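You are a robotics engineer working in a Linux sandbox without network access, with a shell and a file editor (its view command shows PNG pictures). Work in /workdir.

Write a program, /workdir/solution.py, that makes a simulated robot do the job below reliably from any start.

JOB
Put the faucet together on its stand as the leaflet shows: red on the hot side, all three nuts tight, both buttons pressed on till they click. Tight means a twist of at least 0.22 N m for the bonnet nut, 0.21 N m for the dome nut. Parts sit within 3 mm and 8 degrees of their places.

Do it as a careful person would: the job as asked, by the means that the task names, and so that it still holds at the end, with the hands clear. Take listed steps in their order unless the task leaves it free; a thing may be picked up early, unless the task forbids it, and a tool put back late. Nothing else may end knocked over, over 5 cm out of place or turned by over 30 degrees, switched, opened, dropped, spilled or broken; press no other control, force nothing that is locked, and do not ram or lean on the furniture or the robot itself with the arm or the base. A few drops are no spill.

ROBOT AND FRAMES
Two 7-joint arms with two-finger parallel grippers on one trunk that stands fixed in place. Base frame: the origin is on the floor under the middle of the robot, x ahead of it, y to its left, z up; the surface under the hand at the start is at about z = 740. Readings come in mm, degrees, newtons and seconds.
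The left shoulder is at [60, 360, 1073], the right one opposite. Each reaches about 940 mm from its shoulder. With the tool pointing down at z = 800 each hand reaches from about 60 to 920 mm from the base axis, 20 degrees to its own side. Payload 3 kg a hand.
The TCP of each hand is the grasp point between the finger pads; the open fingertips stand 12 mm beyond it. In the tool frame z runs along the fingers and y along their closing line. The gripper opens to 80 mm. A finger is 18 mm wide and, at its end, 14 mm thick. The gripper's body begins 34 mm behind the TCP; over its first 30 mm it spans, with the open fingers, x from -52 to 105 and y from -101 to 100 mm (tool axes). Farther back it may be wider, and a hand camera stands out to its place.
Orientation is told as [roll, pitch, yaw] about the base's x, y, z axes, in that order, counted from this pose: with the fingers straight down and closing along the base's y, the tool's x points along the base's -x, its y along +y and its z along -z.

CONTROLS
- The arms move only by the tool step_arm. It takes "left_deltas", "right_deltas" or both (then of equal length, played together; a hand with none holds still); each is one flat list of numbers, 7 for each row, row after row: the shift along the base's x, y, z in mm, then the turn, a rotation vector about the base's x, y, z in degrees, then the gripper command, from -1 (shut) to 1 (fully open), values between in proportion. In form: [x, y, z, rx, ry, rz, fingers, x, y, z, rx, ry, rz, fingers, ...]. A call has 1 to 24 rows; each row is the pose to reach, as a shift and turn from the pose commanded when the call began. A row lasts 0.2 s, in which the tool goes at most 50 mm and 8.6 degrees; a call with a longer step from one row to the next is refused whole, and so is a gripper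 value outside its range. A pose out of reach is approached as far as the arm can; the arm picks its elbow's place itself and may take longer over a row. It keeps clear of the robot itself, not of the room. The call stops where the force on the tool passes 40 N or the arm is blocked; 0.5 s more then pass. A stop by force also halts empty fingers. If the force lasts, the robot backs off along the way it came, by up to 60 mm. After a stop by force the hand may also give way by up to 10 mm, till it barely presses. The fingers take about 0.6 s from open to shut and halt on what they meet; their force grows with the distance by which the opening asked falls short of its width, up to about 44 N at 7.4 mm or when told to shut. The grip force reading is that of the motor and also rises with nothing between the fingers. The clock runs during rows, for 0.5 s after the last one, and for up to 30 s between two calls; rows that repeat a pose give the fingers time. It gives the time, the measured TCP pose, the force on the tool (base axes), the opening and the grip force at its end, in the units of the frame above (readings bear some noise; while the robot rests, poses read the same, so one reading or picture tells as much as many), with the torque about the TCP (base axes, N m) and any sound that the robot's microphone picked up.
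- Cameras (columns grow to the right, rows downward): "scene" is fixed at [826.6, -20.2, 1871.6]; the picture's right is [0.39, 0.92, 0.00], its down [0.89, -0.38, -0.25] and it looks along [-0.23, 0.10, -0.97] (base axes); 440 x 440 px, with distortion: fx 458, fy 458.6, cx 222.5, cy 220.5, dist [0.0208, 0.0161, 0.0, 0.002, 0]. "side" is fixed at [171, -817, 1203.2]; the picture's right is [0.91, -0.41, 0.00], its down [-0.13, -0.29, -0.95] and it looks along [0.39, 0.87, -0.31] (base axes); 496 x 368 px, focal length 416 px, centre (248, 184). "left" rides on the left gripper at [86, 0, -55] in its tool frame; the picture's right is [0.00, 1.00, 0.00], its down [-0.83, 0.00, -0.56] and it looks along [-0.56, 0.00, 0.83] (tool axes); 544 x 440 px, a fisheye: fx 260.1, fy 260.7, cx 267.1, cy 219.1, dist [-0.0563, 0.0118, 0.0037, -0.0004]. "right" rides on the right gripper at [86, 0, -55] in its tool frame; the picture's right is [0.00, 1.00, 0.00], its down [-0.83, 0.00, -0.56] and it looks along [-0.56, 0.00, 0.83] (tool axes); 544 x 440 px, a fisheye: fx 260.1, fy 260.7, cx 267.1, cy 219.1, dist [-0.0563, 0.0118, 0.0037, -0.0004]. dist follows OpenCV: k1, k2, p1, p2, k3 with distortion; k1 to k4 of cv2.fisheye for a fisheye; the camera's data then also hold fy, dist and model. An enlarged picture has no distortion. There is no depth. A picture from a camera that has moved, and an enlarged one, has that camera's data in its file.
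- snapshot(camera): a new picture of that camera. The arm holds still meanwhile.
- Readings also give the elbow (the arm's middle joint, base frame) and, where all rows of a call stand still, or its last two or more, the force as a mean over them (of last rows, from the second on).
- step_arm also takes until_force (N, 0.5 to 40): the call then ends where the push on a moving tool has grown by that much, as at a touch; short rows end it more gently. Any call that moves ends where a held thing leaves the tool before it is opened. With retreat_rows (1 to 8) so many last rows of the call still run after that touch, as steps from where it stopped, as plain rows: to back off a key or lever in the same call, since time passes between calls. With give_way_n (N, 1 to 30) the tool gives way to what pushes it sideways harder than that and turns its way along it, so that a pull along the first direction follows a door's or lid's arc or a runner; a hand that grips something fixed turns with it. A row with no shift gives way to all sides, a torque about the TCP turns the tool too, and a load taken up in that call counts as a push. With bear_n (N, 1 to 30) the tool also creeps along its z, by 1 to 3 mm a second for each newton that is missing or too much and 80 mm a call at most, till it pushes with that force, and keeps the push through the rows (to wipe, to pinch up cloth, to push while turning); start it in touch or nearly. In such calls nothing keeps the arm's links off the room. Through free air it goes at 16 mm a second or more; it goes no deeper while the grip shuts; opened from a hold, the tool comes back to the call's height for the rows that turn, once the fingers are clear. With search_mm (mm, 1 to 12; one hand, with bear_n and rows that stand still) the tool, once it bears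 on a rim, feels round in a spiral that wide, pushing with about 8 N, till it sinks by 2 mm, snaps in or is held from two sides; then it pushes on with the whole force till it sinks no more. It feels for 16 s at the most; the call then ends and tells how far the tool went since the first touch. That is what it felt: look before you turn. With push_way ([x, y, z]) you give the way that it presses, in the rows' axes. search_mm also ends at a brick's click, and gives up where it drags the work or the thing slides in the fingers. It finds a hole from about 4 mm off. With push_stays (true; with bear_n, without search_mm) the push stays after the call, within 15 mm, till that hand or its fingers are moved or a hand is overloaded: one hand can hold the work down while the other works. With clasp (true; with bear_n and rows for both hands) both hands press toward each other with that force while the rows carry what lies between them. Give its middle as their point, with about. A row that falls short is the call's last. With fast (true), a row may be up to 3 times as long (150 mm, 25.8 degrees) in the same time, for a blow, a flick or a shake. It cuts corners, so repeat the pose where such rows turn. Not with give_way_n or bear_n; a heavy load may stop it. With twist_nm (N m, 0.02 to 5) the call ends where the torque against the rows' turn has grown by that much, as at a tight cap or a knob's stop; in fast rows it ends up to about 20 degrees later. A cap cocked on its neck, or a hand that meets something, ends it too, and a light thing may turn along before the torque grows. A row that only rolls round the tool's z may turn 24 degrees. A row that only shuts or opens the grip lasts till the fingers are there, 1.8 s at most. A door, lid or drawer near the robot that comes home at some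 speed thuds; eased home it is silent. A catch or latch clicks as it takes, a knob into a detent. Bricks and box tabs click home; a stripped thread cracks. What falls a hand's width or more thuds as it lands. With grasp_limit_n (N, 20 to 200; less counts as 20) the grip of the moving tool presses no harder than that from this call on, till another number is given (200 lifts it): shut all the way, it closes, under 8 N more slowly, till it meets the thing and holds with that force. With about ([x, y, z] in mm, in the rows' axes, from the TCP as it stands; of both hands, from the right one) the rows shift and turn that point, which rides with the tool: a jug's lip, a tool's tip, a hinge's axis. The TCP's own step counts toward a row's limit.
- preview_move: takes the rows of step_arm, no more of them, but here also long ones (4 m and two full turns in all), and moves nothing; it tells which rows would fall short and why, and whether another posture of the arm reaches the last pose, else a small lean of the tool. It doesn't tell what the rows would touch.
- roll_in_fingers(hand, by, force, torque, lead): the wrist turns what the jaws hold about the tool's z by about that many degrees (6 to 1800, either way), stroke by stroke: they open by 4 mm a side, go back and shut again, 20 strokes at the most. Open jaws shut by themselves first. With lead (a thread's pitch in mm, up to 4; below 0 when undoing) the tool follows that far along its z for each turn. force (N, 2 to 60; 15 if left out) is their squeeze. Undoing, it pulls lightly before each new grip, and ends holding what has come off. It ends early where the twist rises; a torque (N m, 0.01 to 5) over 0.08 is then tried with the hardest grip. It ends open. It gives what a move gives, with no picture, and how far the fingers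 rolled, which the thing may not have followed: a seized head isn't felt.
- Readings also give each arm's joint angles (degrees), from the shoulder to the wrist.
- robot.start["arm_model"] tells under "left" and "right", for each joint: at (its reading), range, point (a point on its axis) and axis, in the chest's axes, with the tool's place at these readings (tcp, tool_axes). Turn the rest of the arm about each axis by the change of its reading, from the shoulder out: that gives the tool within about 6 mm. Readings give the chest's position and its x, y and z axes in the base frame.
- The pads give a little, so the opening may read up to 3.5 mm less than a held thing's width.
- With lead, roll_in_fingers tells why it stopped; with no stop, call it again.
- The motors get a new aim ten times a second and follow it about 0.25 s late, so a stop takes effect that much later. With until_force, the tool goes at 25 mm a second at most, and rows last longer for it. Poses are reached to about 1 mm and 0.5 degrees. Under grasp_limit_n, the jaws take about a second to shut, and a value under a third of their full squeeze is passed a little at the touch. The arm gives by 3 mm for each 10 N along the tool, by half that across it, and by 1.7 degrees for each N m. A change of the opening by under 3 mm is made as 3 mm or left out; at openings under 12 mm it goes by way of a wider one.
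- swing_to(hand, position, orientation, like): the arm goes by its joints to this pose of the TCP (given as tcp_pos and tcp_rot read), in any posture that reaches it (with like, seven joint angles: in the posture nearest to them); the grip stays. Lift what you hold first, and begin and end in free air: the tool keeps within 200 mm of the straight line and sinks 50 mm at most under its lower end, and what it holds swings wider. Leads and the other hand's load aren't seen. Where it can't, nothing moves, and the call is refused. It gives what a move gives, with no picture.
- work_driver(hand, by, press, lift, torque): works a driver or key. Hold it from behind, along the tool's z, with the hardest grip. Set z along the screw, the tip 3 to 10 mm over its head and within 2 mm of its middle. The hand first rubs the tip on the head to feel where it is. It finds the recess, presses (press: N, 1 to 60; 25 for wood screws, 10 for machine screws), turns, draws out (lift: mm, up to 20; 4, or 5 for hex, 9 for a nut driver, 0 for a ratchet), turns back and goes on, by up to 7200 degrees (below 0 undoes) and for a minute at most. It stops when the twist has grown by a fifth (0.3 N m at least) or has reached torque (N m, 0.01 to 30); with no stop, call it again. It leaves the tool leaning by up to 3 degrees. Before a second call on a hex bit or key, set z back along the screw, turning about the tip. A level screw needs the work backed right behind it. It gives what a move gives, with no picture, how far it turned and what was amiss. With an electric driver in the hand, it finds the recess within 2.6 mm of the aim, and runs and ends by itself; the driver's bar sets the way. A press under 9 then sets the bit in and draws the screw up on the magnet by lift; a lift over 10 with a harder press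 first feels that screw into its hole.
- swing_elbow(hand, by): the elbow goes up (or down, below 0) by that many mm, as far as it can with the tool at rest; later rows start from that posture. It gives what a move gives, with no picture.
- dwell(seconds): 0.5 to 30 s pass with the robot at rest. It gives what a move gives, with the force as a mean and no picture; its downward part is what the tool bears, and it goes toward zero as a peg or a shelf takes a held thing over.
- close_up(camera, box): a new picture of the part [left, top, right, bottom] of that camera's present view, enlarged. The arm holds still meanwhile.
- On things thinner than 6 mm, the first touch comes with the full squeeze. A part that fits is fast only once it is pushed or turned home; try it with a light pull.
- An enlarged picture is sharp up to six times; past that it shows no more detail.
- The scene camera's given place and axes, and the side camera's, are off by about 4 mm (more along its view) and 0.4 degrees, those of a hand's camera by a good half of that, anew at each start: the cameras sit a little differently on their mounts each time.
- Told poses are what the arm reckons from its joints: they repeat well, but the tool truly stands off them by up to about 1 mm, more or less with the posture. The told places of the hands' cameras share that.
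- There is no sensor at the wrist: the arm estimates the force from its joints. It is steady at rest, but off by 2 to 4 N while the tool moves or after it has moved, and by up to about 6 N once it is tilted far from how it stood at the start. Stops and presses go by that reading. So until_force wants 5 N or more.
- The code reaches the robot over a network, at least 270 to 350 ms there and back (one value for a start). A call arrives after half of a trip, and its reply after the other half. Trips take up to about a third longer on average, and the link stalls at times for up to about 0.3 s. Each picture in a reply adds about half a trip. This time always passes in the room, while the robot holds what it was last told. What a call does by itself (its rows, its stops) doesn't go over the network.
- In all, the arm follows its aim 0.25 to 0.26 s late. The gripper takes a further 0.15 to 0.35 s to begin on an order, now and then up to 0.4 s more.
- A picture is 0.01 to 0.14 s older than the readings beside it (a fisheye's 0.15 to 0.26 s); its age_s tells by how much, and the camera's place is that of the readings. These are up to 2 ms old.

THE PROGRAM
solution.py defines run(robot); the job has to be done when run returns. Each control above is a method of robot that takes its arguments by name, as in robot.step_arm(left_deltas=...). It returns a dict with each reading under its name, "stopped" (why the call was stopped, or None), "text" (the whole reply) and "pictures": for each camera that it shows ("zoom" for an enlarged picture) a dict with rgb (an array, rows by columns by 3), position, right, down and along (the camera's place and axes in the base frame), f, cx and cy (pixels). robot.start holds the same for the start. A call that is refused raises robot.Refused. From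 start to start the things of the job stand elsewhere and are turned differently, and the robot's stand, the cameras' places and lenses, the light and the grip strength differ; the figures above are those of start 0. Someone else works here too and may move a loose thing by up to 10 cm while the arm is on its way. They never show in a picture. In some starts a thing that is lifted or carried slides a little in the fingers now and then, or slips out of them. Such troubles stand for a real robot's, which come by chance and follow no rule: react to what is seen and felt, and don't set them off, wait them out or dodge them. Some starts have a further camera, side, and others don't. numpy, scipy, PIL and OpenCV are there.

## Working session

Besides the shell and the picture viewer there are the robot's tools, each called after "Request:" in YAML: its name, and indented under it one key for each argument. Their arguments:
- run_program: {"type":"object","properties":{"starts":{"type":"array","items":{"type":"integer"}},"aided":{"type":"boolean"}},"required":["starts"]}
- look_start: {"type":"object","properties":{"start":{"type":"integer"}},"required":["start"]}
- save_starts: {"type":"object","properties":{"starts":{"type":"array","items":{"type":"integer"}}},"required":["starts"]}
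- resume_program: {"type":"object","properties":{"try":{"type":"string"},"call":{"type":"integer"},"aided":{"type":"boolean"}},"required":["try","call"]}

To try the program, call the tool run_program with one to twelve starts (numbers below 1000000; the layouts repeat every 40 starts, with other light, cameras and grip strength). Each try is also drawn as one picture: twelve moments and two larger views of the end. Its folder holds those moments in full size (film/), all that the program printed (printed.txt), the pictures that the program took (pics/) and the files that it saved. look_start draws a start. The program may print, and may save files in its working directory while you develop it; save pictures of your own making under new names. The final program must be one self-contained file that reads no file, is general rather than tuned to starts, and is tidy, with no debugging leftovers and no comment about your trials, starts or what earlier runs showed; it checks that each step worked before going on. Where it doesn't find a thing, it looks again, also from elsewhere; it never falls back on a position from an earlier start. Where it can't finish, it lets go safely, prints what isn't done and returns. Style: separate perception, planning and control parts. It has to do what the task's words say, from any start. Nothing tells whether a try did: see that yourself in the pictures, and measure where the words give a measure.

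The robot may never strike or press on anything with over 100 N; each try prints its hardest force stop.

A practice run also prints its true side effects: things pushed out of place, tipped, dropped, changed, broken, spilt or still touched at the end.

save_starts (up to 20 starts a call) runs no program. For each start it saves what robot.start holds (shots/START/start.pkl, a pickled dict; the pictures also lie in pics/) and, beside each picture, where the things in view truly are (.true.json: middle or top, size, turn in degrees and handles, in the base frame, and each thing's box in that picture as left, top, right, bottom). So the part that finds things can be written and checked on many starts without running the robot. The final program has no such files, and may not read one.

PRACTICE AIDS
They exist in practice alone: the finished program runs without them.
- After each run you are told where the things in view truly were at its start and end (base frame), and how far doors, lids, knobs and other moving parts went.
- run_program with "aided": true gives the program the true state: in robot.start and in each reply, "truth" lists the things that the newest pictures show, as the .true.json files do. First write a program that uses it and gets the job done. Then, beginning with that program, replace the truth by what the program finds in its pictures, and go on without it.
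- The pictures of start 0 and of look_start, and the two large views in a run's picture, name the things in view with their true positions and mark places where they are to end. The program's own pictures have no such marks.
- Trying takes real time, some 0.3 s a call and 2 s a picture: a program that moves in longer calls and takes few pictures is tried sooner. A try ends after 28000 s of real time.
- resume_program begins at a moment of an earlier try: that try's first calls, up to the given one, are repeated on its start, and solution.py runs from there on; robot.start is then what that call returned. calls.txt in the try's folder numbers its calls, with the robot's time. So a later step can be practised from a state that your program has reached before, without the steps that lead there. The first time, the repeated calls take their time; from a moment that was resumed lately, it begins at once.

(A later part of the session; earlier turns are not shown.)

```bash
cd /workdir/dev; cat p1_geometry.py p2_shapes.py
```

```text
"""Put a two-handle faucet together on its stand, in the leaflet's order.

Parts of the program: geometry, shapes (the parts' drawings), perception (finding
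shapes in the hand cameras' pictures), planning (grasps that are free and in reach),
control (the arms' motions) and the job's steps.  Units: mm, degrees, N and N m.
"""
from dataclasses import dataclass, field, replace
from functools import cached_property

import cv2
import numpy as np
from scipy.spatial import cKDTree
from scipy.spatial.transform import Rotation

# ======================================================================== geometry

X, Y, Z = np.eye(3)
TOOL_DOWN = np.diag([-1.0, 1.0, -1.0])


def unit(v):
    v = np.asarray(v, float)
    return v / np.maximum(np.linalg.norm(v, axis=-1, keepdims=True), 1e-9)


def turn(rotvec):
    """The rotation matrix of a rotation vector in degrees."""
    return Rotation.from_rotvec(rotvec, degrees=True).as_matrix()


def rotvec_of(rotation):
    return Rotation.from_matrix(rotation).as_rotvec(degrees=True)


def turn_between(a, b):
    """The least rotation that takes direction a to direction b."""
    axis = np.cross(a, b)
    return turn(unit(axis) * np.degrees(np.arctan2(np.linalg.norm(axis), np.dot(a, b))))


def frame(position=(0, 0, 0), rotation=None):
    pose = np.eye(4)
    pose[:3, 3] = position
    if rotation is not None:
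        pose[:3, :3] = rotation
    return pose


def inverse(pose):
    return frame(-pose[:3, 3] @ pose[:3, :3], pose[:3, :3].T)


def carry(pose, points):
    """Points of a frame, told in that frame's parent."""
    return np.asarray(points, float) @ pose[:3, :3].T + pose[:3, 3]


def shifted(pose, shift):
    return frame(pose[:3, 3] + shift, pose[:3, :3])


def at_height(pose, z):
    return shifted(pose, Z * (z - pose[2, 3]))


def heading(direction):
    return np.degrees(np.arctan2(direction[1], direction[0]))


def tilt_of(pose):
    return np.degrees(np.arccos(np.clip(pose[2, 2], -1, 1)))


def apart(a, b):
    """The level distance between two poses."""
    return np.linalg.norm(a[:2, 3] - b[:2, 3])


def wrap(angle, period=360.0):
    return (angle + period / 2) % period - period / 2


def ramp(value, low, high):
    return np.clip((value - low) / (high - low), 0, 1)


class Cylinder:
    def __init__(self, start, end, radius):
        self.start, self.end, self.radius = np.array(start, float), np.array(end, float), radius
        self.length = np.linalg.norm(self.end - self.start)
        self.axis = unit(self.end - self.start)
        bulge = radius * np.sqrt(np.maximum(1 - self.axis ** 2, 0))
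        self.bounds = np.minimum(self.start, self.end) - bulge, np.maximum(self.start, self.end) + bulge

    def distance(self, points):
        offset = points - (self.start + self.end) / 2
        along = offset @ self.axis
        out = np.sqrt(np.maximum(np.sum(offset ** 2, -1) - along ** 2, 0)) - self.radius
        past = np.abs(along) - self.length / 2
        return np.hypot(np.maximum(out, 0), np.maximum(past, 0)) + np.minimum(np.maximum(out, past), 0)

    def skin(self, spacing):
        rings = [(self.radius, z) for z in np.linspace(0, self.length, int(self.length / spacing) + 2)]
        rings += [(r, z) for r in np.arange(1, self.radius, spacing) for z in (0, self.length)]
        points = np.vstack([circle(r, z, count=max(6, int(6.3 * r / spacing)))[0] for r, z in rings])
        return carry(frame(self.start, turn_between(Z, self.axis)), points)

    def outline(self, eye):
        """The two straight edges that an eye sees at the cylinder's sides."""
        toward = eye - self.start - self.axis * ((eye - self.start) @ self.axis)
        near = min(self.radius / max(np.linalg.norm(toward), 1e-6), 1.0)
        across = np.cross(self.axis, unit(toward)) * np.sqrt(1 - near ** 2)
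        sides = [self.radius * (unit(toward) * near + way * across) for way in (1, -1)]
        return [line(self.start + side, self.end + side, 2.5) for side in sides]


class Box:
    def __init__(self, low, high):
        self.bounds = self.low, self.high = np.array(low, float), np.array(high, float)

    def distance(self, points):
        past = np.maximum(self.low - points, points - self.high)
        return np.linalg.norm(np.maximum(past, 0), axis=-1) + np.minimum(past.max(-1), 0)

    def skin(self, spacing):
        ticks = [np.linspace(a, b, int((b - a) / spacing) + 2) for a, b in zip(self.low, self.high)]
        points = np.stack(np.meshgrid(*ticks), -1).reshape(-1, 3)
        return points[self.distance(points) > -1e-6]


def line(start, end, spacing=4.0):
    """An edge, as points and their tangents."""
    start, end = np.array(start, float), np.array(end, float)
    count = max(2, int(np.linalg.norm(end - start) / spacing))
    steps = (np.arange(count)[:, None] + 0.5) / count
    return start + steps * (end - start), np.tile(unit(end - start), (count, 1))


def loop(points):
    return points, unit(np.roll(points, -1, 0) - np.roll(points, 1, 0))


def circle(radius, z, x=0.0, y=0.0, count=36, lobes=0, depth=0.0):
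    angle = (np.arange(count) + 0.5) * 2 * np.pi / count
    radius = radius - depth * (1 + np.cos(lobes * angle)) / 2
    return loop(np.stack([x + radius * np.cos(angle), y + radius * np.sin(angle), z + 0 * angle], 1))


def rectangle(x0, x1, y0, y1, z, spacing=4.0, corner=0.0):
    return [line((x0 + corner, y, z), (x1 - corner, y, z), spacing) for y in (y0, y1)] + \
           [line((x, y0 + corner, z), (x, y1 - corner, z), spacing) for x in (x0, x1)]


def patch(x0, x1, y0, y1, z, spacing=3.0):
    """Points that fill a level rectangle."""
    xs, ys = np.meshgrid(np.arange(x0 + 1, x1, spacing), np.arange(y0 + 1, y1, spacing))
    return np.stack([xs.ravel(), ys.ravel(), np.full(xs.size, float(z))], 1)


def band(inner, outer, z, x=0.0, y=0.0):
    """Points that fill a level ring."""
    return np.vstack([circle(r, z, x, y, max(8, int(3 * r)))[0] for r in np.arange(inner, outer + 0.1, 1.5)])


def border(x0, x1, y0, y1, z):
    """Points just outside a level rectangle."""
    return np.vstack([edge[0] for gap in (4, 7) for edge in rectangle(x0 - gap, x1 + gap, y0 - gap, y1 + gap, z)])


# ========================================================================== shapes

TABLE_Z = 740.0
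DECK_HEIGHT = 50.0
VALVE_Y, VALVE_TOP, POST_TOP, ROD_X = 51.0, 30.0, 75.0, 22.0


@dataclass(eq=False)
class Shape:
    """A rigid thing in its own frame: z is up and 0 at its foot."""
    name: str
    solids: list
    edges: list = field(default_factory=list)      # sharp edges, as points and tangents
    barrels: list = field(default_factory=list)    # cylinders whose sides show as edges
    paint: list = field(default_factory=list)      # (colour, weight, points); below 0: not that colour
    period: float = 0.0                            # it looks the same after this turn; 0 if round
    rests: tuple = (frame(),)                      # its poses when it lies at the table's origin
    spacing: float = 4.0                           # of the points that stand for its surface
    leans: bool = False                            # it is long enough to lie half on something else

    @cached_property
    def skin(self):
        return np.vstack([solid.skin(self.spacing) for solid in self.solids])

    @cached_property
    def middle(self):
        """The middle of its main colour, else of its body."""
        points = self.paint[0][2] if self.paint else self.skin
        return (points.min(0) + points.max(0)) / 2

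    @cached_property
    def height(self):
        return self.skin[:, 2].max()

    @cached_property
    def radius(self):
        return np.linalg.norm(self.skin[:, :2], axis=1).max()

    @cached_property
    def span(self):
        """How far round its middle a picture of it should reach."""
        return np.abs(self.skin - self.middle).max() + 14

    def distance(self, points):
        return np.min([solid.distance(points) for solid in self.solids], axis=0)

    def outline(self, eye):
        curves = self.edges + [edge for barrel in self.barrels for edge in barrel.outline(eye)]
        return np.vstack([curve[0] for curve in curves]), np.vstack([curve[1] for curve in curves])


def upright(radius, low, high, x=0.0, y=0.0):
    return Cylinder((x, y, low), (x, y, high), radius)


def disc_paint(colour, inner, outer, z):
    return [(colour, 1.0, band(inner + 1.5, outer - 1.5, z)), (colour, -1.0, band(outer + 4, outer + 7, z))]


def make_stand():
    """Its origin is where the post meets the deck; the hot side is +y and the spout points to -x."""
    valves = [upright(13.8, 0, VALVE_TOP, y=y) for y in (VALVE_Y, -VALVE_Y)]
    hot, cold = (-40.5, -29.7, 34.2, 67.9, 0), (-40.5, -29.7, -67.9, -34.2, 0)
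    deck = (-42.2, 46, -100, 100, 0)
    blank = patch(*deck, spacing=5)
    return Shape(
        'stand',
        [Box((-42.2, -100, -10), (46, 100, 0)), Box((-35, -90, -46), (39, 90, -10)),
         Box((-52, -115, -50), (52, 115, -45)), upright(7.9, 0, 63), upright(5, 63, POST_TOP), *valves],
        rectangle(*deck) + rectangle(*hot, 2) + rectangle(*cold, 2),
        [upright(7.8, 14, 58)] + [upright(13.75, 13, 27, y=y) for y in (VALVE_Y, -VALVE_Y)],
        [('white', 0.6, blank[(np.abs(blank[:, 0] - 2) > 22) | (np.abs(blank[:, 1]) > 75)]),
         ('white', -0.6, border(*deck)), ('red', 0.25, patch(*hot)), ('blue', 0.25, patch(*cold)),
         ('brass', 0.2, np.vstack([band(1, 9, 0, y=y) for y in (VALVE_Y, 0, -VALVE_Y)]))],
        360, (frame(Z * DECK_HEIGHT),))


def make_strip(name, colour, thickness, ribs=()):
    """The gasket and the deck plate: the origin is the middle hole, and the small hole lies at +x."""
    holes = [(14.7, 0, VALVE_Y), (14.7, 0, -VALVE_Y), (8.7, 0, 0), (4.0, ROD_X, 0)]
    outer = (-24, 31, -83, 83, thickness)
    face = patch(-22, 30, -78, 79, thickness)
    for radius, x, y in holes:
        face = face[np.hypot(face[:, 0] - x, face[:, 1] - y) > radius + 1.5]
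    return Shape(
        name, [Box((-24, -83, 0), (31, 83, thickness)), *ribs],
        rectangle(*outer, corner=16) + [circle(r, thickness, x, y, 32 if r > 5 else 20) for r, x, y in holes],
        [], [(colour, 1.0, face), (colour, -0.5, border(*outer)),
             (colour, -0.5, np.vstack([band(1, 10, thickness, y=y) for y in (VALVE_Y, -VALVE_Y)]))],
        360, leans=True)


def make_cartridge(colour):
    return Shape(
        colour + ' cartridge', [upright(9.9, 0, 20), upright(4, 20, 59)],
        [circle(9.8, 19.3), circle(3.9, 58.2, count=16)],
        [upright(9.9, 9, 19), upright(4, 24, 57)], disc_paint(colour, 2.5, 10, 16))


def make_button(colour):
    return Shape(colour + ' button', [upright(10.9, 0, 9.3), upright(9.4, 9.3, 11)],
                 [circle(9.4, 11), circle(10.9, 9.3), circle(10.9, 4.8), circle(10.9, 0)],
                 [upright(10.9, 1, 9)], disc_paint(colour, -0.5, 11, 9))


def make_spout():
    """Its origin is under the hub; the outlet is at -x and the lift rod's guide at +x."""
    bends = [(-13, 0, 29.3), (-60, 0, 50.5), (-95, 0, 55.7), (-105, 0, 38)]
    tubes = [Cylinder(a, b, 9.8) for a, b in zip(bends, bends[1:])]
    solids = [upright(15, 0, 49), upright(7.5, 0, 19, ROD_X), *tubes]
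    plane = patch(-130, 45, -15, 85, 0, 2.0)[:, [0, 2, 1]]
    gap = np.min([solid.distance(plane) for solid in solids], axis=0)
    rests = tuple(frame(Z * 15, turn(Y * -3.3) @ turn(X * way)) for way in (90, -90))
    return Shape(
        'spout', solids, [circle(15, 0), circle(15, 49), circle(8.1, 49, count=24),
                          circle(7.5, 0, ROD_X, count=16), circle(7.5, 19, ROD_X, count=16)],
        solids, [('pale', 1.0, plane[gap < -3]), ('pale', -1.0, plane[(gap > 3) & (gap < 9)])], 360, rests, leans=True)


STAND = make_stand()
GASKET = make_strip('gasket', 'black', 3)
PLATE = make_strip('deck plate', 'pale', 9, [Box((18, y - 1.5, 9), (30, y + 1.5, 14)) for y in (-10, 10)])
SEAT = Shape('valve seat', [upright(9.9, 0, 10)], [circle(9.8, 9.7), circle(9.8, 0.3), circle(4.9, 10, count=20)],
             [upright(9.9, 1, 9)], disc_paint('black', 3, 10, 6))
CARTRIDGES = {colour: make_cartridge(colour) for colour in ('red', 'blue')}
BONNET = Shape('bonnet nut', [upright(17, 0, 16)],
               [circle(18, 15.7, count=72, lobes=12, depth=1.2), circle(5.3, 15.7, count=24)],
               [], disc_paint('brass', 6, 17, 16), 30)
SPOUT = make_spout()
DOME = Shape('dome nut', [upright(14, 0, 14.8), upright(11, 14.8, 18)],
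             [circle(11, 18), circle(14, 14.8), circle(13.8, 0)], [], disc_paint('pale', -0.5, 13, 16))
SLEEVE = Shape('trim sleeve', [upright(22.4, 0, 30)], [circle(22.2, 29.8, count=60), circle(5.3, 30, count=24)],
               [], disc_paint('pale', 6, 22, 30))
HANDLE = Shape('handle', [upright(20.5, 0, 24)],
               [circle(21, 23.8, count=64, lobes=8, depth=1.2), circle(4.5, 24, count=24)],
               [], disc_paint('pale', 5, 20, 24), 45)
BUTTONS = {colour: make_button(colour) for colour in ('red', 'blue')}
ROD = Shape('lift rod', [upright(2.6, 0, 100.7), upright(7.3, 100.7, 113.5), upright(5.5, 113.5, 116)],
            [circle(7.3, 100.7), circle(7.3, 113.5), circle(5.5, 116)], [upright(2.6, 2, 98), upright(7.3, 102, 113)])
ROD_SOCKET = np.array([55.0, 0.0, 12.0])
HOLDER = Shape('rod holder', [Box((-75, -30, 0), (75, 30, 10)), upright(12, 10, 38, ROD_SOCKET[0]),
                              upright(7, 10, 33, -20.5)],
               [*rectangle(-75, 75, -30, 30, 10), circle(12, 38, ROD_SOCKET[0]), circle(7, 33, -20.5)], [],
               [('dark', 1.0, patch(-74, 75, -29, 30, 10)), ('dark', -1.0, border(-75, 75, -30, 30, 10))], 360)
RACK = Shape('rack', [Box((-75, -50, 0), (75, 50, 6))] + [Box((-75, y - 5, 6), (75, y + 5, 18)) for y in (-30, 30)],
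             rectangle(-75, 75, -50, 50, 6) + [edge for y in (-30, 30) for edge in rectangle(-75, 75, y - 5, y + 5, 18)],
             [], [('brass', 1.0, patch(-74, 75, -49, 50, 8)), ('brass', -1.0, border(-75, 75, -50, 50, 8))], 180)
LEAFLET = Shape('leaflet', [Box((0, -210, 0), (4, 210, 300))],
                [line((0, -210, 0), (0, 210, 0), 8)] + [line((0, y, 0), (0, y, 90)) for y in (-210, 210)], [],
                [('white', 1.0, patch(2, 14, -205, 205, 0)[:, [2, 1, 0]]),
                 ('white', -0.7, patch(-28, -6, -205, 205, 0)[:, [2, 1, 0]]),
                 ('white', -0.3, np.vstack([patch(2, 14, y, y + 24, 0) for y in (-240, 216)])[:, [2, 1, 0]])],
                360, (frame(Z * 2, turn(Y * 35)),), spacing=12)

LOOSE_PARTS = {GASKET: 1, PLATE: 1, SEAT: 2, CARTRIDGES['red']: 1, CARTRIDGES['blue']: 1, BONNET: 2, SPOUT: 1,
               DOME: 1, SLEEVE: 2, HANDLE: 2, BUTTONS['red']: 1, BUTTONS['blue']: 1}


@dataclass(eq=False)
class Thing:
    shape: Shape
    pose: np.ndarray
    score: float = 0.0

    @property
    def position(self):
        return self.pose[:3, 3]

    @property
    def skin(self):
        return carry(self.pose, self.shape.skin)

    @property
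    def middle(self):
        return carry(self.pose, self.shape.middle)

    def distance(self, points):
        return self.shape.distance(carry(inverse(self.pose), points))


FINGERTIP = 12.0
PALM = [Box((-20, -101, -62), (20, 101, -35)), Box((-29, -102, -112), (29, 102, -62)),
        Box((-53, -15, -86), (-28, 15, -45)), Box((73, -16, -88), (111, 16, -49)), Box((28, -8, -102), (76, 8, -70)),
        upright(55, -260, -112)]


def gripper(opening):
    """The hand's shape in the tool frame."""
    fingers = []
    for way in (1, -1):
        for width, inner, outer, back, front in ((9, 0, 14.5, -9, FINGERTIP), (10.5, 6, 21, -18, -9),
                                                 (11, 10, 27, -36, -18)):
            near, far = sorted(way * (opening / 2 + y) for y in (inner, outer))
            fingers.append(Box((-width, near, back), (width, far, front)))
    return Shape('gripper', fingers + PALM)
```

```bash
cd /workdir/dev; cat p3_perception.py | head -520
```

```text
# ====================================================================== perception

EDGE_CONTRAST = 1.6     # grey levels a pixel: weaker slopes are grain


class Camera:
    """What has been learned about a hand's camera."""

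    def __init__(self):
        self.mount = frame()                        # its true place in the frame that it is told to have
        self.table_colour = np.full(3, 128.0)


def pose_of_picture(picture):
    return frame(picture['position'], np.stack([picture[key] for key in ('right', 'down', 'along')], 1))


class View:
    """An enlarged picture (so without distortion), with the hand that took it."""

    def __init__(self, picture, camera, hand=None):
        self.rgb = picture['rgb'].astype(np.float32)
        self.told = pose_of_picture(picture)
        self.focal, self.centre = picture['f'], np.array([picture['cx'], picture['cy']])
        self.camera, self.hand = camera, hand
        self.size = np.array(self.rgb.shape[1::-1])

    @property
    def pose(self):
        return self.told @ self.camera.mount

    @property
    def eye(self):
        return self.pose[:3, 3]

    @cached_property
    def smooth(self):
        return cv2.GaussianBlur(self.rgb, (0, 0), 0.9)

    @cached_property
    def slopes(self):
        soft = cv2.GaussianBlur(self.rgb, (0, 0), 1.5)
        return [cv2.Sobel(soft, -1, dx, 1 - dx, scale=1 / 8) for dx in (1, 0)]

    @cached_property
    def colours(self):
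        """How much each pixel is of each colour, judged against the green table."""
        r, g, b = np.log((cv2.GaussianBlur(self.rgb, (0, 0), 1.2) + 8) / (self.camera.table_colour + 8)).T
        warm, cool, light = (r - g).T, (b - g).T, np.maximum(np.maximum(r, g), b).T
        red = ramp(warm + 0.8 * np.minimum(cool, 0), 0.3, 0.55)
        blue = ramp(cool - warm, 0.25, 0.5)
        brass = ramp(-cool, 0.17, 0.33) * (1 - red)
        black = ramp(-light, 0.7, 1.0) * (1 - brass) * (1 - red) * (1 - blue)
        plain = np.clip(1 - red - blue - brass - black, 0, 1)
        grey = ramp(warm + 0.3 * cool, 0.0, 0.13) * plain
        maps = dict(red=red, blue=blue, brass=brass, black=black,
                    pale=np.maximum(grey, ramp(light, 0.15, 0.5) * plain),
                    white=grey * ramp(light, -0.1, 0.15), dark=grey * ramp(-light, 0.05, 0.25) + black,
                    green=plain - grey)
        return {name: np.ascontiguousarray(value, np.float32) for name, value in maps.items()}

    def project(self, points):
        """The pixels of points of the base frame, and the size of a pixel there."""
        local = carry(inverse(self.pose), points)
        depth = np.maximum(local[..., 2:], 1e-3)
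        return self.centre + self.focal * local[..., :2] / depth, depth[..., 0] / self.focal

    def margin(self, pixels):
        return np.minimum(pixels, self.size - 1 - pixels).min(-1)

    def shows(self, point, margin=10):
        return self.margin(self.project(point)[0]) > margin

    def hidden(self, points, screens, owner=None):
        """Which of the points lie behind one of the screens, the thing that they belong to, or the hand."""
        steps = np.geomspace(0.8, 130, 36)[None, :, None]
        rays = points[:, None] + steps * unit(self.eye - points)[:, None]
        blocked = np.zeros(len(points), bool)
        for thing in screens:
            blocked |= (thing.distance(rays) < 0.05 * steps[..., 0] - 0.5).any(1)
        if owner is not None:
            blocked |= (owner.distance(rays) < -0.25).any(1)
        if self.hand is not None:
            lengths = np.minimum(np.arange(50, 140, 2.5), np.linalg.norm(points - self.eye, axis=1)[:, None] - 0.8)
            local = carry(inverse(self.hand.pose), self.eye + lengths[..., None] * unit(points - self.eye)[:, None])
            blocked |= np.min([solid.distance(local) for solid in self.hand.shape.solids[:7]], axis=(0, 2)) < 0.5
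        return blocked


def sample(image, pixels):
    pixels = np.clip(pixels, -1e4, 1e4).astype(np.float32)
    return cv2.remap(image, pixels[..., 0], pixels[..., 1], cv2.INTER_LINEAR, borderMode=cv2.BORDER_REPLICATE)


class Trace:
    """The visible edges of a thing, as they should lie in one view."""

    def __init__(self, view, thing, screens=()):
        self.view = view
        points, tangents = thing.shape.outline(carry(inverse(thing.pose), view.eye))
        seen = view.margin(view.project(carry(thing.pose, points))[0]) > 4
        seen[seen] = ~view.hidden(carry(thing.pose, points[seen]), screens, thing)
        self.own, self.tangents = points[seen], tangents[seen]
        self.place(thing.pose)

    def place(self, pose):
        self.points = carry(pose, self.own)
        self.pixels, self.scale = self.view.project(self.points)
        self.along = unit(self.view.project(self.points + 0.1 * self.tangents @ pose[:3, :3].T)[0] - self.pixels)
        self.normals = np.stack([-self.along[:, 1], self.along[:, 0]], 1)
        # How far each edge moves across itself in the picture (in mm at its depth) as its point moves.
        camera = self.view.pose[:3, :3]
        slant = np.sum(self.normals * (self.pixels - self.view.centre), 1) / self.view.focal
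        self.pull = np.column_stack([self.normals, -slant]) @ camera.T

    def measure(self, reach):
        """How far (mm) across each edge the picture's own edge lies, and whether there is one."""
        span = max(2.0, reach / np.median(self.scale))
        steps = np.arange(-np.ceil(span) - 1.5, np.ceil(span) + 1.6, 0.5)
        across = self.pixels[:, None] + self.normals[:, None] * steps[None, :, None]
        profile = sum(sample(self.view.smooth, across + k * self.along[:, None]) for k in (-2, -1, 0, 1, 2)) / 5
        slope = np.linalg.norm(profile[:, 2:] - profile[:, :-2], axis=2) / np.sqrt(3)
        before, middle, after = slope[:, :-2], slope[:, 1:-1], slope[:, 2:]
        steps = steps[2:-2]
        peaks = np.sqrt(middle) * (middle >= np.maximum(before, after)) * np.exp(-0.5 * (steps / span) ** 2)
        pick = np.arange(len(peaks)), peaks.argmax(1)
        bend = np.minimum(before[pick] - 2 * middle[pick] + after[pick], -1e-6)
        offset = steps[pick[1]] + 0.25 * (before[pick] - after[pick]) / bend
        return offset * self.scale, (peaks[pick] > 0) & (middle[pick] > EDGE_CONTRAST)

    def agreement(self):
        """For each point, how well an edge of the picture lies on it: 0 to 1."""
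        offset, found = self.measure(0.8)
        return found * np.exp(-0.5 * (offset / np.maximum(0.35, 0.6 * self.scale)) ** 2)

    def support(self, shifts):
        """The summed strength of the picture's edges under the trace, for each shift of the thing."""
        pixels = self.view.project(self.points + shifts[:, None])[0]
        slope = sum(sample(image, pixels) * self.normals[:, k, None] for k, image in enumerate(self.view.slopes))
        return np.tanh(np.linalg.norm(slope, axis=2) / 8).sum(1)


def traces_of(thing, views, screens=()):
    return [trace for trace in (Trace(view, thing, screens) for view in views) if len(trace.own) >= 8]


def small_move(change):
    return frame(change[:3], turn(change[3:]))


def levers(pull, arms, axes):
    return np.hstack([pull @ axes, np.radians(np.cross(arms, pull)) @ axes])


def fit(thing, views, slack, screens=(), reach=2.5, pivot=None, camera=None):
    """The thing moved till its edges lie on the pictures' edges; its score tells how well they do.

    slack is how far it may plausibly be off: three shifts and three turns in the pivot's frame.
    Given a camera (the one that took the views), its mount is fitted along with the thing.
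    """
    slack = np.maximum(np.concatenate([slack, [2.5, 2.5, 2.5, 0.3, 0.3, 0.3] if camera else []]), 1e-3)
    change, result = np.zeros(len(slack)), Thing(thing.shape, thing.pose)
    pivot = frame(thing.position) if pivot is None else pivot
    traces = traces_of(result, views, screens)
    for round_, now in enumerate(np.geomspace(reach, 0.5, 8)):
        if round_ == 4:
            traces = traces_of(result, views, screens)
        if not traces:
            return result
        rows, misses, weights, tolerances = [], [], [], []
        for trace in traces:
            offset, found = trace.measure(now)
            row = levers(trace.pull, trace.points - pivot[:3, 3], pivot[:3, :3])
            if camera:
                row = np.hstack([row, -levers(trace.pull, trace.points - trace.view.eye, trace.view.pose[:3, :3])])
            rows.append(row)
            misses.append(offset)
            weights.append(found * min(1.0, 30 / len(offset)) / (0.06 + 0.3 * trace.scale) ** 2)
            tolerances.append(np.maximum(now / 3, 0.4 * trace.scale))
        rows, misses, weights, tolerances = map(np.concatenate, (rows, misses, weights, tolerances))
        step = np.zeros(len(slack))
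        for _ in range(6):
            trust = weights / (1 + ((misses - rows @ step) / tolerances) ** 2)
            step = np.linalg.solve(rows.T @ (rows * trust[:, None]) + np.diag(slack ** -2.0),
                                   rows.T @ (trust * misses) - change / slack ** 2)
        change += step
        result.pose = pivot @ small_move(change[:6]) @ inverse(pivot) @ thing.pose
        if camera:
            camera.mount = small_move(change[6:])
        for trace in traces:
            trace.place(result.pose)
    agreement = np.concatenate([trace.agreement() for trace in traces])
    result.score = agreement.sum() / max(len(agreement), 30)
    return result


def slide_onto_edges(thing, views, shifts, screens=()):
    """The thing at that one of the shifts where the most edges lie under its own."""
    traces = traces_of(thing, views, screens)
    if not traces:
        return Thing(thing.shape, thing.pose)
    support = sum(trace.support(shifts) for trace in traces) / max(30, sum(len(trace.own) for trace in traces))
    return Thing(thing.shape, shifted(thing.pose, shifts[support.argmax()]), support.max())


def grid(first, second, span, spacing):
    """Shifts that fill a square along two directions."""
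    ticks = np.arange(-span, span + 1e-6, spacing)
    return (ticks[:, None, None] * first + ticks[None, :, None] * second).reshape(-1, 3)


def paint_score(thing, views, screens=()):
    """How well the colours in the views suit the thing: about 1 at best."""
    total = 0.0
    for colour, weight, points in thing.shape.paint:
        points = carry(thing.pose, points[::len(points) // 80 + 1])
        values = []
        for view in views:
            pixels = view.project(points)[0]
            seen = (view.margin(pixels) > 1) & ~view.hidden(points, screens)
            values.append(sample(view.colours[colour], pixels[None])[0][seen])
        values = np.concatenate(values)
        total += weight * (values.mean() if len(values) else 0.0)
    return total


class Mosaic:
    """The views' colours, laid out on level planes as if seen from straight above."""

    low, high, spacing = np.array([240.0, -760.0]), np.array([1060.0, 760.0]), 2.5

    def __init__(self, views):
        self.views = views
        ticks = [np.arange(a, b, self.spacing) for a, b in zip(self.low, self.high)]
        self.cells = np.stack(np.meshgrid(*ticks, [0.0], indexing='ij'), -1)[:, :, 0]
        self.planes = {}

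    def layer(self, colour, z):
        z = 8 * round(z / 8)
        if z not in self.planes:
            cells, looks = self.cells + Z * z, []
            for view in self.views:
                pixels = view.project(cells)[0].astype(np.float32)
                weight = ramp(view.margin(pixels), 0, 15) * unit(view.eye - cells)[..., 2] ** 10
                looks.append((view, pixels, weight.astype(np.float32)))
            self.planes[z] = looks
        looks = self.planes[z]
        return sum(sample(view.colours[colour], pixels) * weight for view, pixels, weight in looks) / \
            np.maximum(sum(weight for _, _, weight in looks), 1e-6)

    @cached_property
    def table(self):
        """The cells that lie over the table."""
        green = cv2.morphologyEx((self.layer('green', TABLE_Z) > 0.4).astype(np.uint8), cv2.MORPH_OPEN, np.ones((9, 9)))
        if not green.any():
            return green == 0
        return cv2.fillConvexPoly(green, cv2.convexHull(cv2.findNonZero(green)), 1) > 0

    def candidates(self, shape, count, known=(), floor=TABLE_Z):
        """The poses on a level floor, clear of known things, at which the colours suit the shape best."""
        best = np.full(self.cells.shape[:2], -np.inf)
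        chosen, poses = np.zeros(best.shape, int), []
        height = carry(shape.rests[0], shape.middle)[2]
        layers = {colour: self.layer(colour, floor + height) for colour in {entry[0] for entry in shape.paint}}
        for rest in shape.rests:
            for yaw in np.arange(0, shape.period, 5) if shape.period > 90 else [0]:
                pose = frame(rotation=turn(Z * yaw)) @ shifted(rest, -carry(rest, shape.middle) * (X + Y))
                score = sum(cv2.filter2D(layer, -1, self.kernel(shape, pose, colour), borderType=cv2.BORDER_CONSTANT)
                            for colour, layer in layers.items())
                chosen[score > best] = len(poses)
                best = np.maximum(best, score)
                poses.append(pose)
        best[~self.table] = -np.inf
        for thing in known:
            skin = thing.skin[thing.skin[:, 2] > floor + 1]
            cells = np.rint((skin[:, :2] - self.low) / self.spacing).astype(int)
            cells = cells[np.all((cells >= 0) & (cells < best.shape), 1)]
            taken = np.zeros(best.shape, np.uint8)
            taken[tuple(cells.T)] = 1
            best[cv2.morphologyEx(taken, cv2.MORPH_CLOSE, np.ones((3, 3), np.uint8)) > 0] -= 0.5
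        found = []
        for _ in range(count):
            cell = np.unravel_index(best.argmax(), best.shape)
            if best[cell] < 0.15:
                break
            found.append(Thing(shape, shifted(poses[chosen[cell]], self.cells[cell] + Z * floor), best[cell]))
            best[np.linalg.norm(self.cells - self.cells[cell], axis=2) < min(shape.radius + 4, 30)] = -np.inf
        return found

    def kernel(self, shape, pose, colour):
        entries = [(weight, np.rint(carry(pose, points)[:, :2] / self.spacing).astype(int))
                   for name, weight, points in shape.paint if name == colour]
        half = np.max([np.abs(cells).max(0) for _, cells in entries], axis=0)
        kernel = np.zeros(2 * half + 1, np.float32)
        for weight, cells in entries:
            np.add.at(kernel, tuple((cells + half).T), weight / len(cells))
        return kernel


def facing(views, thing, count=3):
    """Those of the views that show a thing best."""
    shown = [view for view in views if view.shows(thing.middle)]
    return sorted(shown, key=lambda view: np.linalg.norm(view.eye - thing.middle))[:count]


def about_middle(thing, rotation):
    middle = thing.middle
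    return Thing(thing.shape, frame(middle) @ frame(rotation=rotation) @ frame(-middle) @ thing.pose)


def rested(thing):
    """A long thing raised or lowered till it touches the table."""
    return Thing(thing.shape, shifted(thing.pose, Z * (TABLE_Z - thing.skin[:, 2].min())))


def variants(guess):
    """The turns and leans that the colours alone can't tell from a guess."""
    shape = guess.shape
    if shape.period <= 90:
        return [about_middle(guess, turn(Z * shape.period * k / 3)) for k in range(3 if shape.period else 1)]
    yaws = (0, -3, 3) if shape is SPOUT or shape.period < 360 else (0, -3, 3, 180, 177, 183)
    things = [about_middle(guess, turn(Z * yaw)) for yaw in yaws]
    if shape is PLATE:
        leans = [X * a for a in (-8, 8)] + [Y * a for a in (-20, -10, 10, 20)]
        things += [rested(about_middle(thing, turn(thing.pose[:3, :3] @ lean))) for thing in things for lean in leans]
    if shape is SPOUT:
        things += [rested(about_middle(thing, turn(np.cross(thing.pose[:3, 0], Z) * a)))
                   for thing in things for a in (-9, 9)]
    return things


def refit(thing, views, screens=(), reach=2.5):
    """A lying thing fitted to the views; its score is the product of its edges' and its colours'."""
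    shape = thing.shape
    lean = 5 if shape.leans else 0
    close = sum(np.linalg.norm(view.eye - thing.middle) < 250 for view in views)
    rise = 3 if shape.leans else 1.0 * (close > 1)
    thing = fit(thing, views, [4, 4, rise, lean, lean, 6 if shape.period else 0], screens, reach)
    if shape.paint:
        thing.score *= ramp(paint_score(thing, views, screens), 0.0, 0.45)
    return thing


def settle(guesses, views, screens=(), spread=6):
    """The best fit that lies near one of the guesses."""
    slid = [slide_onto_edges(guess, views, grid(X, Y, spread, 1.2), screens) for guess in guesses]
    slid.sort(key=lambda thing: -thing.score)
    return max((refit(thing, views, screens) for thing in slid[:4]), key=lambda thing: thing.score)


def overlap(a, b):
    return max(np.mean(b.distance(a.skin) < -1), np.mean(a.distance(b.skin) < -1)) > 0.15


def recognise(wanted, mosaic, known, least=0.3, floor=TABLE_Z):
    """The wanted shapes (with their numbers) as far as the mosaic's views show them clear of known things."""
    fits = []
    for shape, number in wanted.items():
        for guess in mosaic.candidates(shape, number + 3, known, floor):
            views = facing(mosaic.views, guess)
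            if views:
                fits.append(settle(variants(guess), views, known))
    found = []
    for thing in sorted(fits, key=lambda thing: -thing.score):
        if thing.score > least and sum(other.shape is thing.shape for other in found) < wanted[thing.shape] \
                and not any(overlap(thing, other) for other in [*known, *found]):
            found.append(thing)
    return found


class Scene:
    """What is known to be on the table."""

    def __init__(self):
        self.stand = {}         # its pose as each hand sees it
        self.furniture = []     # the leaflet, the rack and the rod's holder
        self.loose = []         # the parts that lie about
        self.built = []         # the parts on the stand, in its frame

    def things(self, side, without=None, built=None):
        """All things but one, as a hand sees them, with all or so many of the parts on the stand."""
        stand = self.stand[side]
        faucet = [Thing(STAND, stand)] + [Thing(part.shape, stand @ part.pose) for part in self.built[:built]]
        return [thing for thing in faucet + self.furniture + self.loose if thing is not without]

    def around(self, side, thing, span=150):
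        """The other things that may hide one."""
        return [other for other in self.things(side, thing) if other.distance(thing.middle) < span]

    def missing(self, held=()):
        """The parts whose places aren't known, with their numbers."""
        known = [thing.shape for thing in [*self.loose, *self.built, *held]]
        return {shape: number - known.count(shape) for shape, number in LOOSE_PARTS.items()
                if number > known.count(shape)}

    def take_stock(self, side, mosaic):
        """Find the furniture and the parts that are still unknown."""
        if GASKET in self.missing():
            self.loose += recognise({GASKET: 1}, mosaic, self.things(side), floor=TABLE_Z + RACK.height)
        have = [thing.shape for thing in self.furniture]
        self.furniture += recognise({shape: 1 for shape in (LEAFLET, RACK, HOLDER) if shape not in have},
                                    mosaic, self.things(side))
        if ROD not in [thing.shape for thing in self.loose + self.built]:
            self.loose += [Thing(ROD, holder.pose @ frame(ROD_SOCKET)) for holder in self.furniture
                           if holder.shape is HOLDER]
        self.loose += recognise(self.missing(), mosaic, self.things(side))

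    def review(self, side, view):
        """Forget the parts that a view shows to be gone, and look in it for the missing ones."""
        count = len(self.loose)
        for thing in [thing for thing in self.loose if thing.shape is not ROD]:
            others = self.around(side, thing)
            spots = carry(thing.pose, thing.shape.paint[0][2][::7])
            if view.shows(spots, 15).all() and view.hidden(spots, others).mean() < 0.2:
                if refit(thing, [view], others).score < 0.2 and settle([thing], [view], others).score < 0.25:
                    self.loose.remove(thing)
        if len(self.loose) < count:
            self.loose += recognise(self.missing(), Mosaic([view]), self.things(side), 0.45)
```

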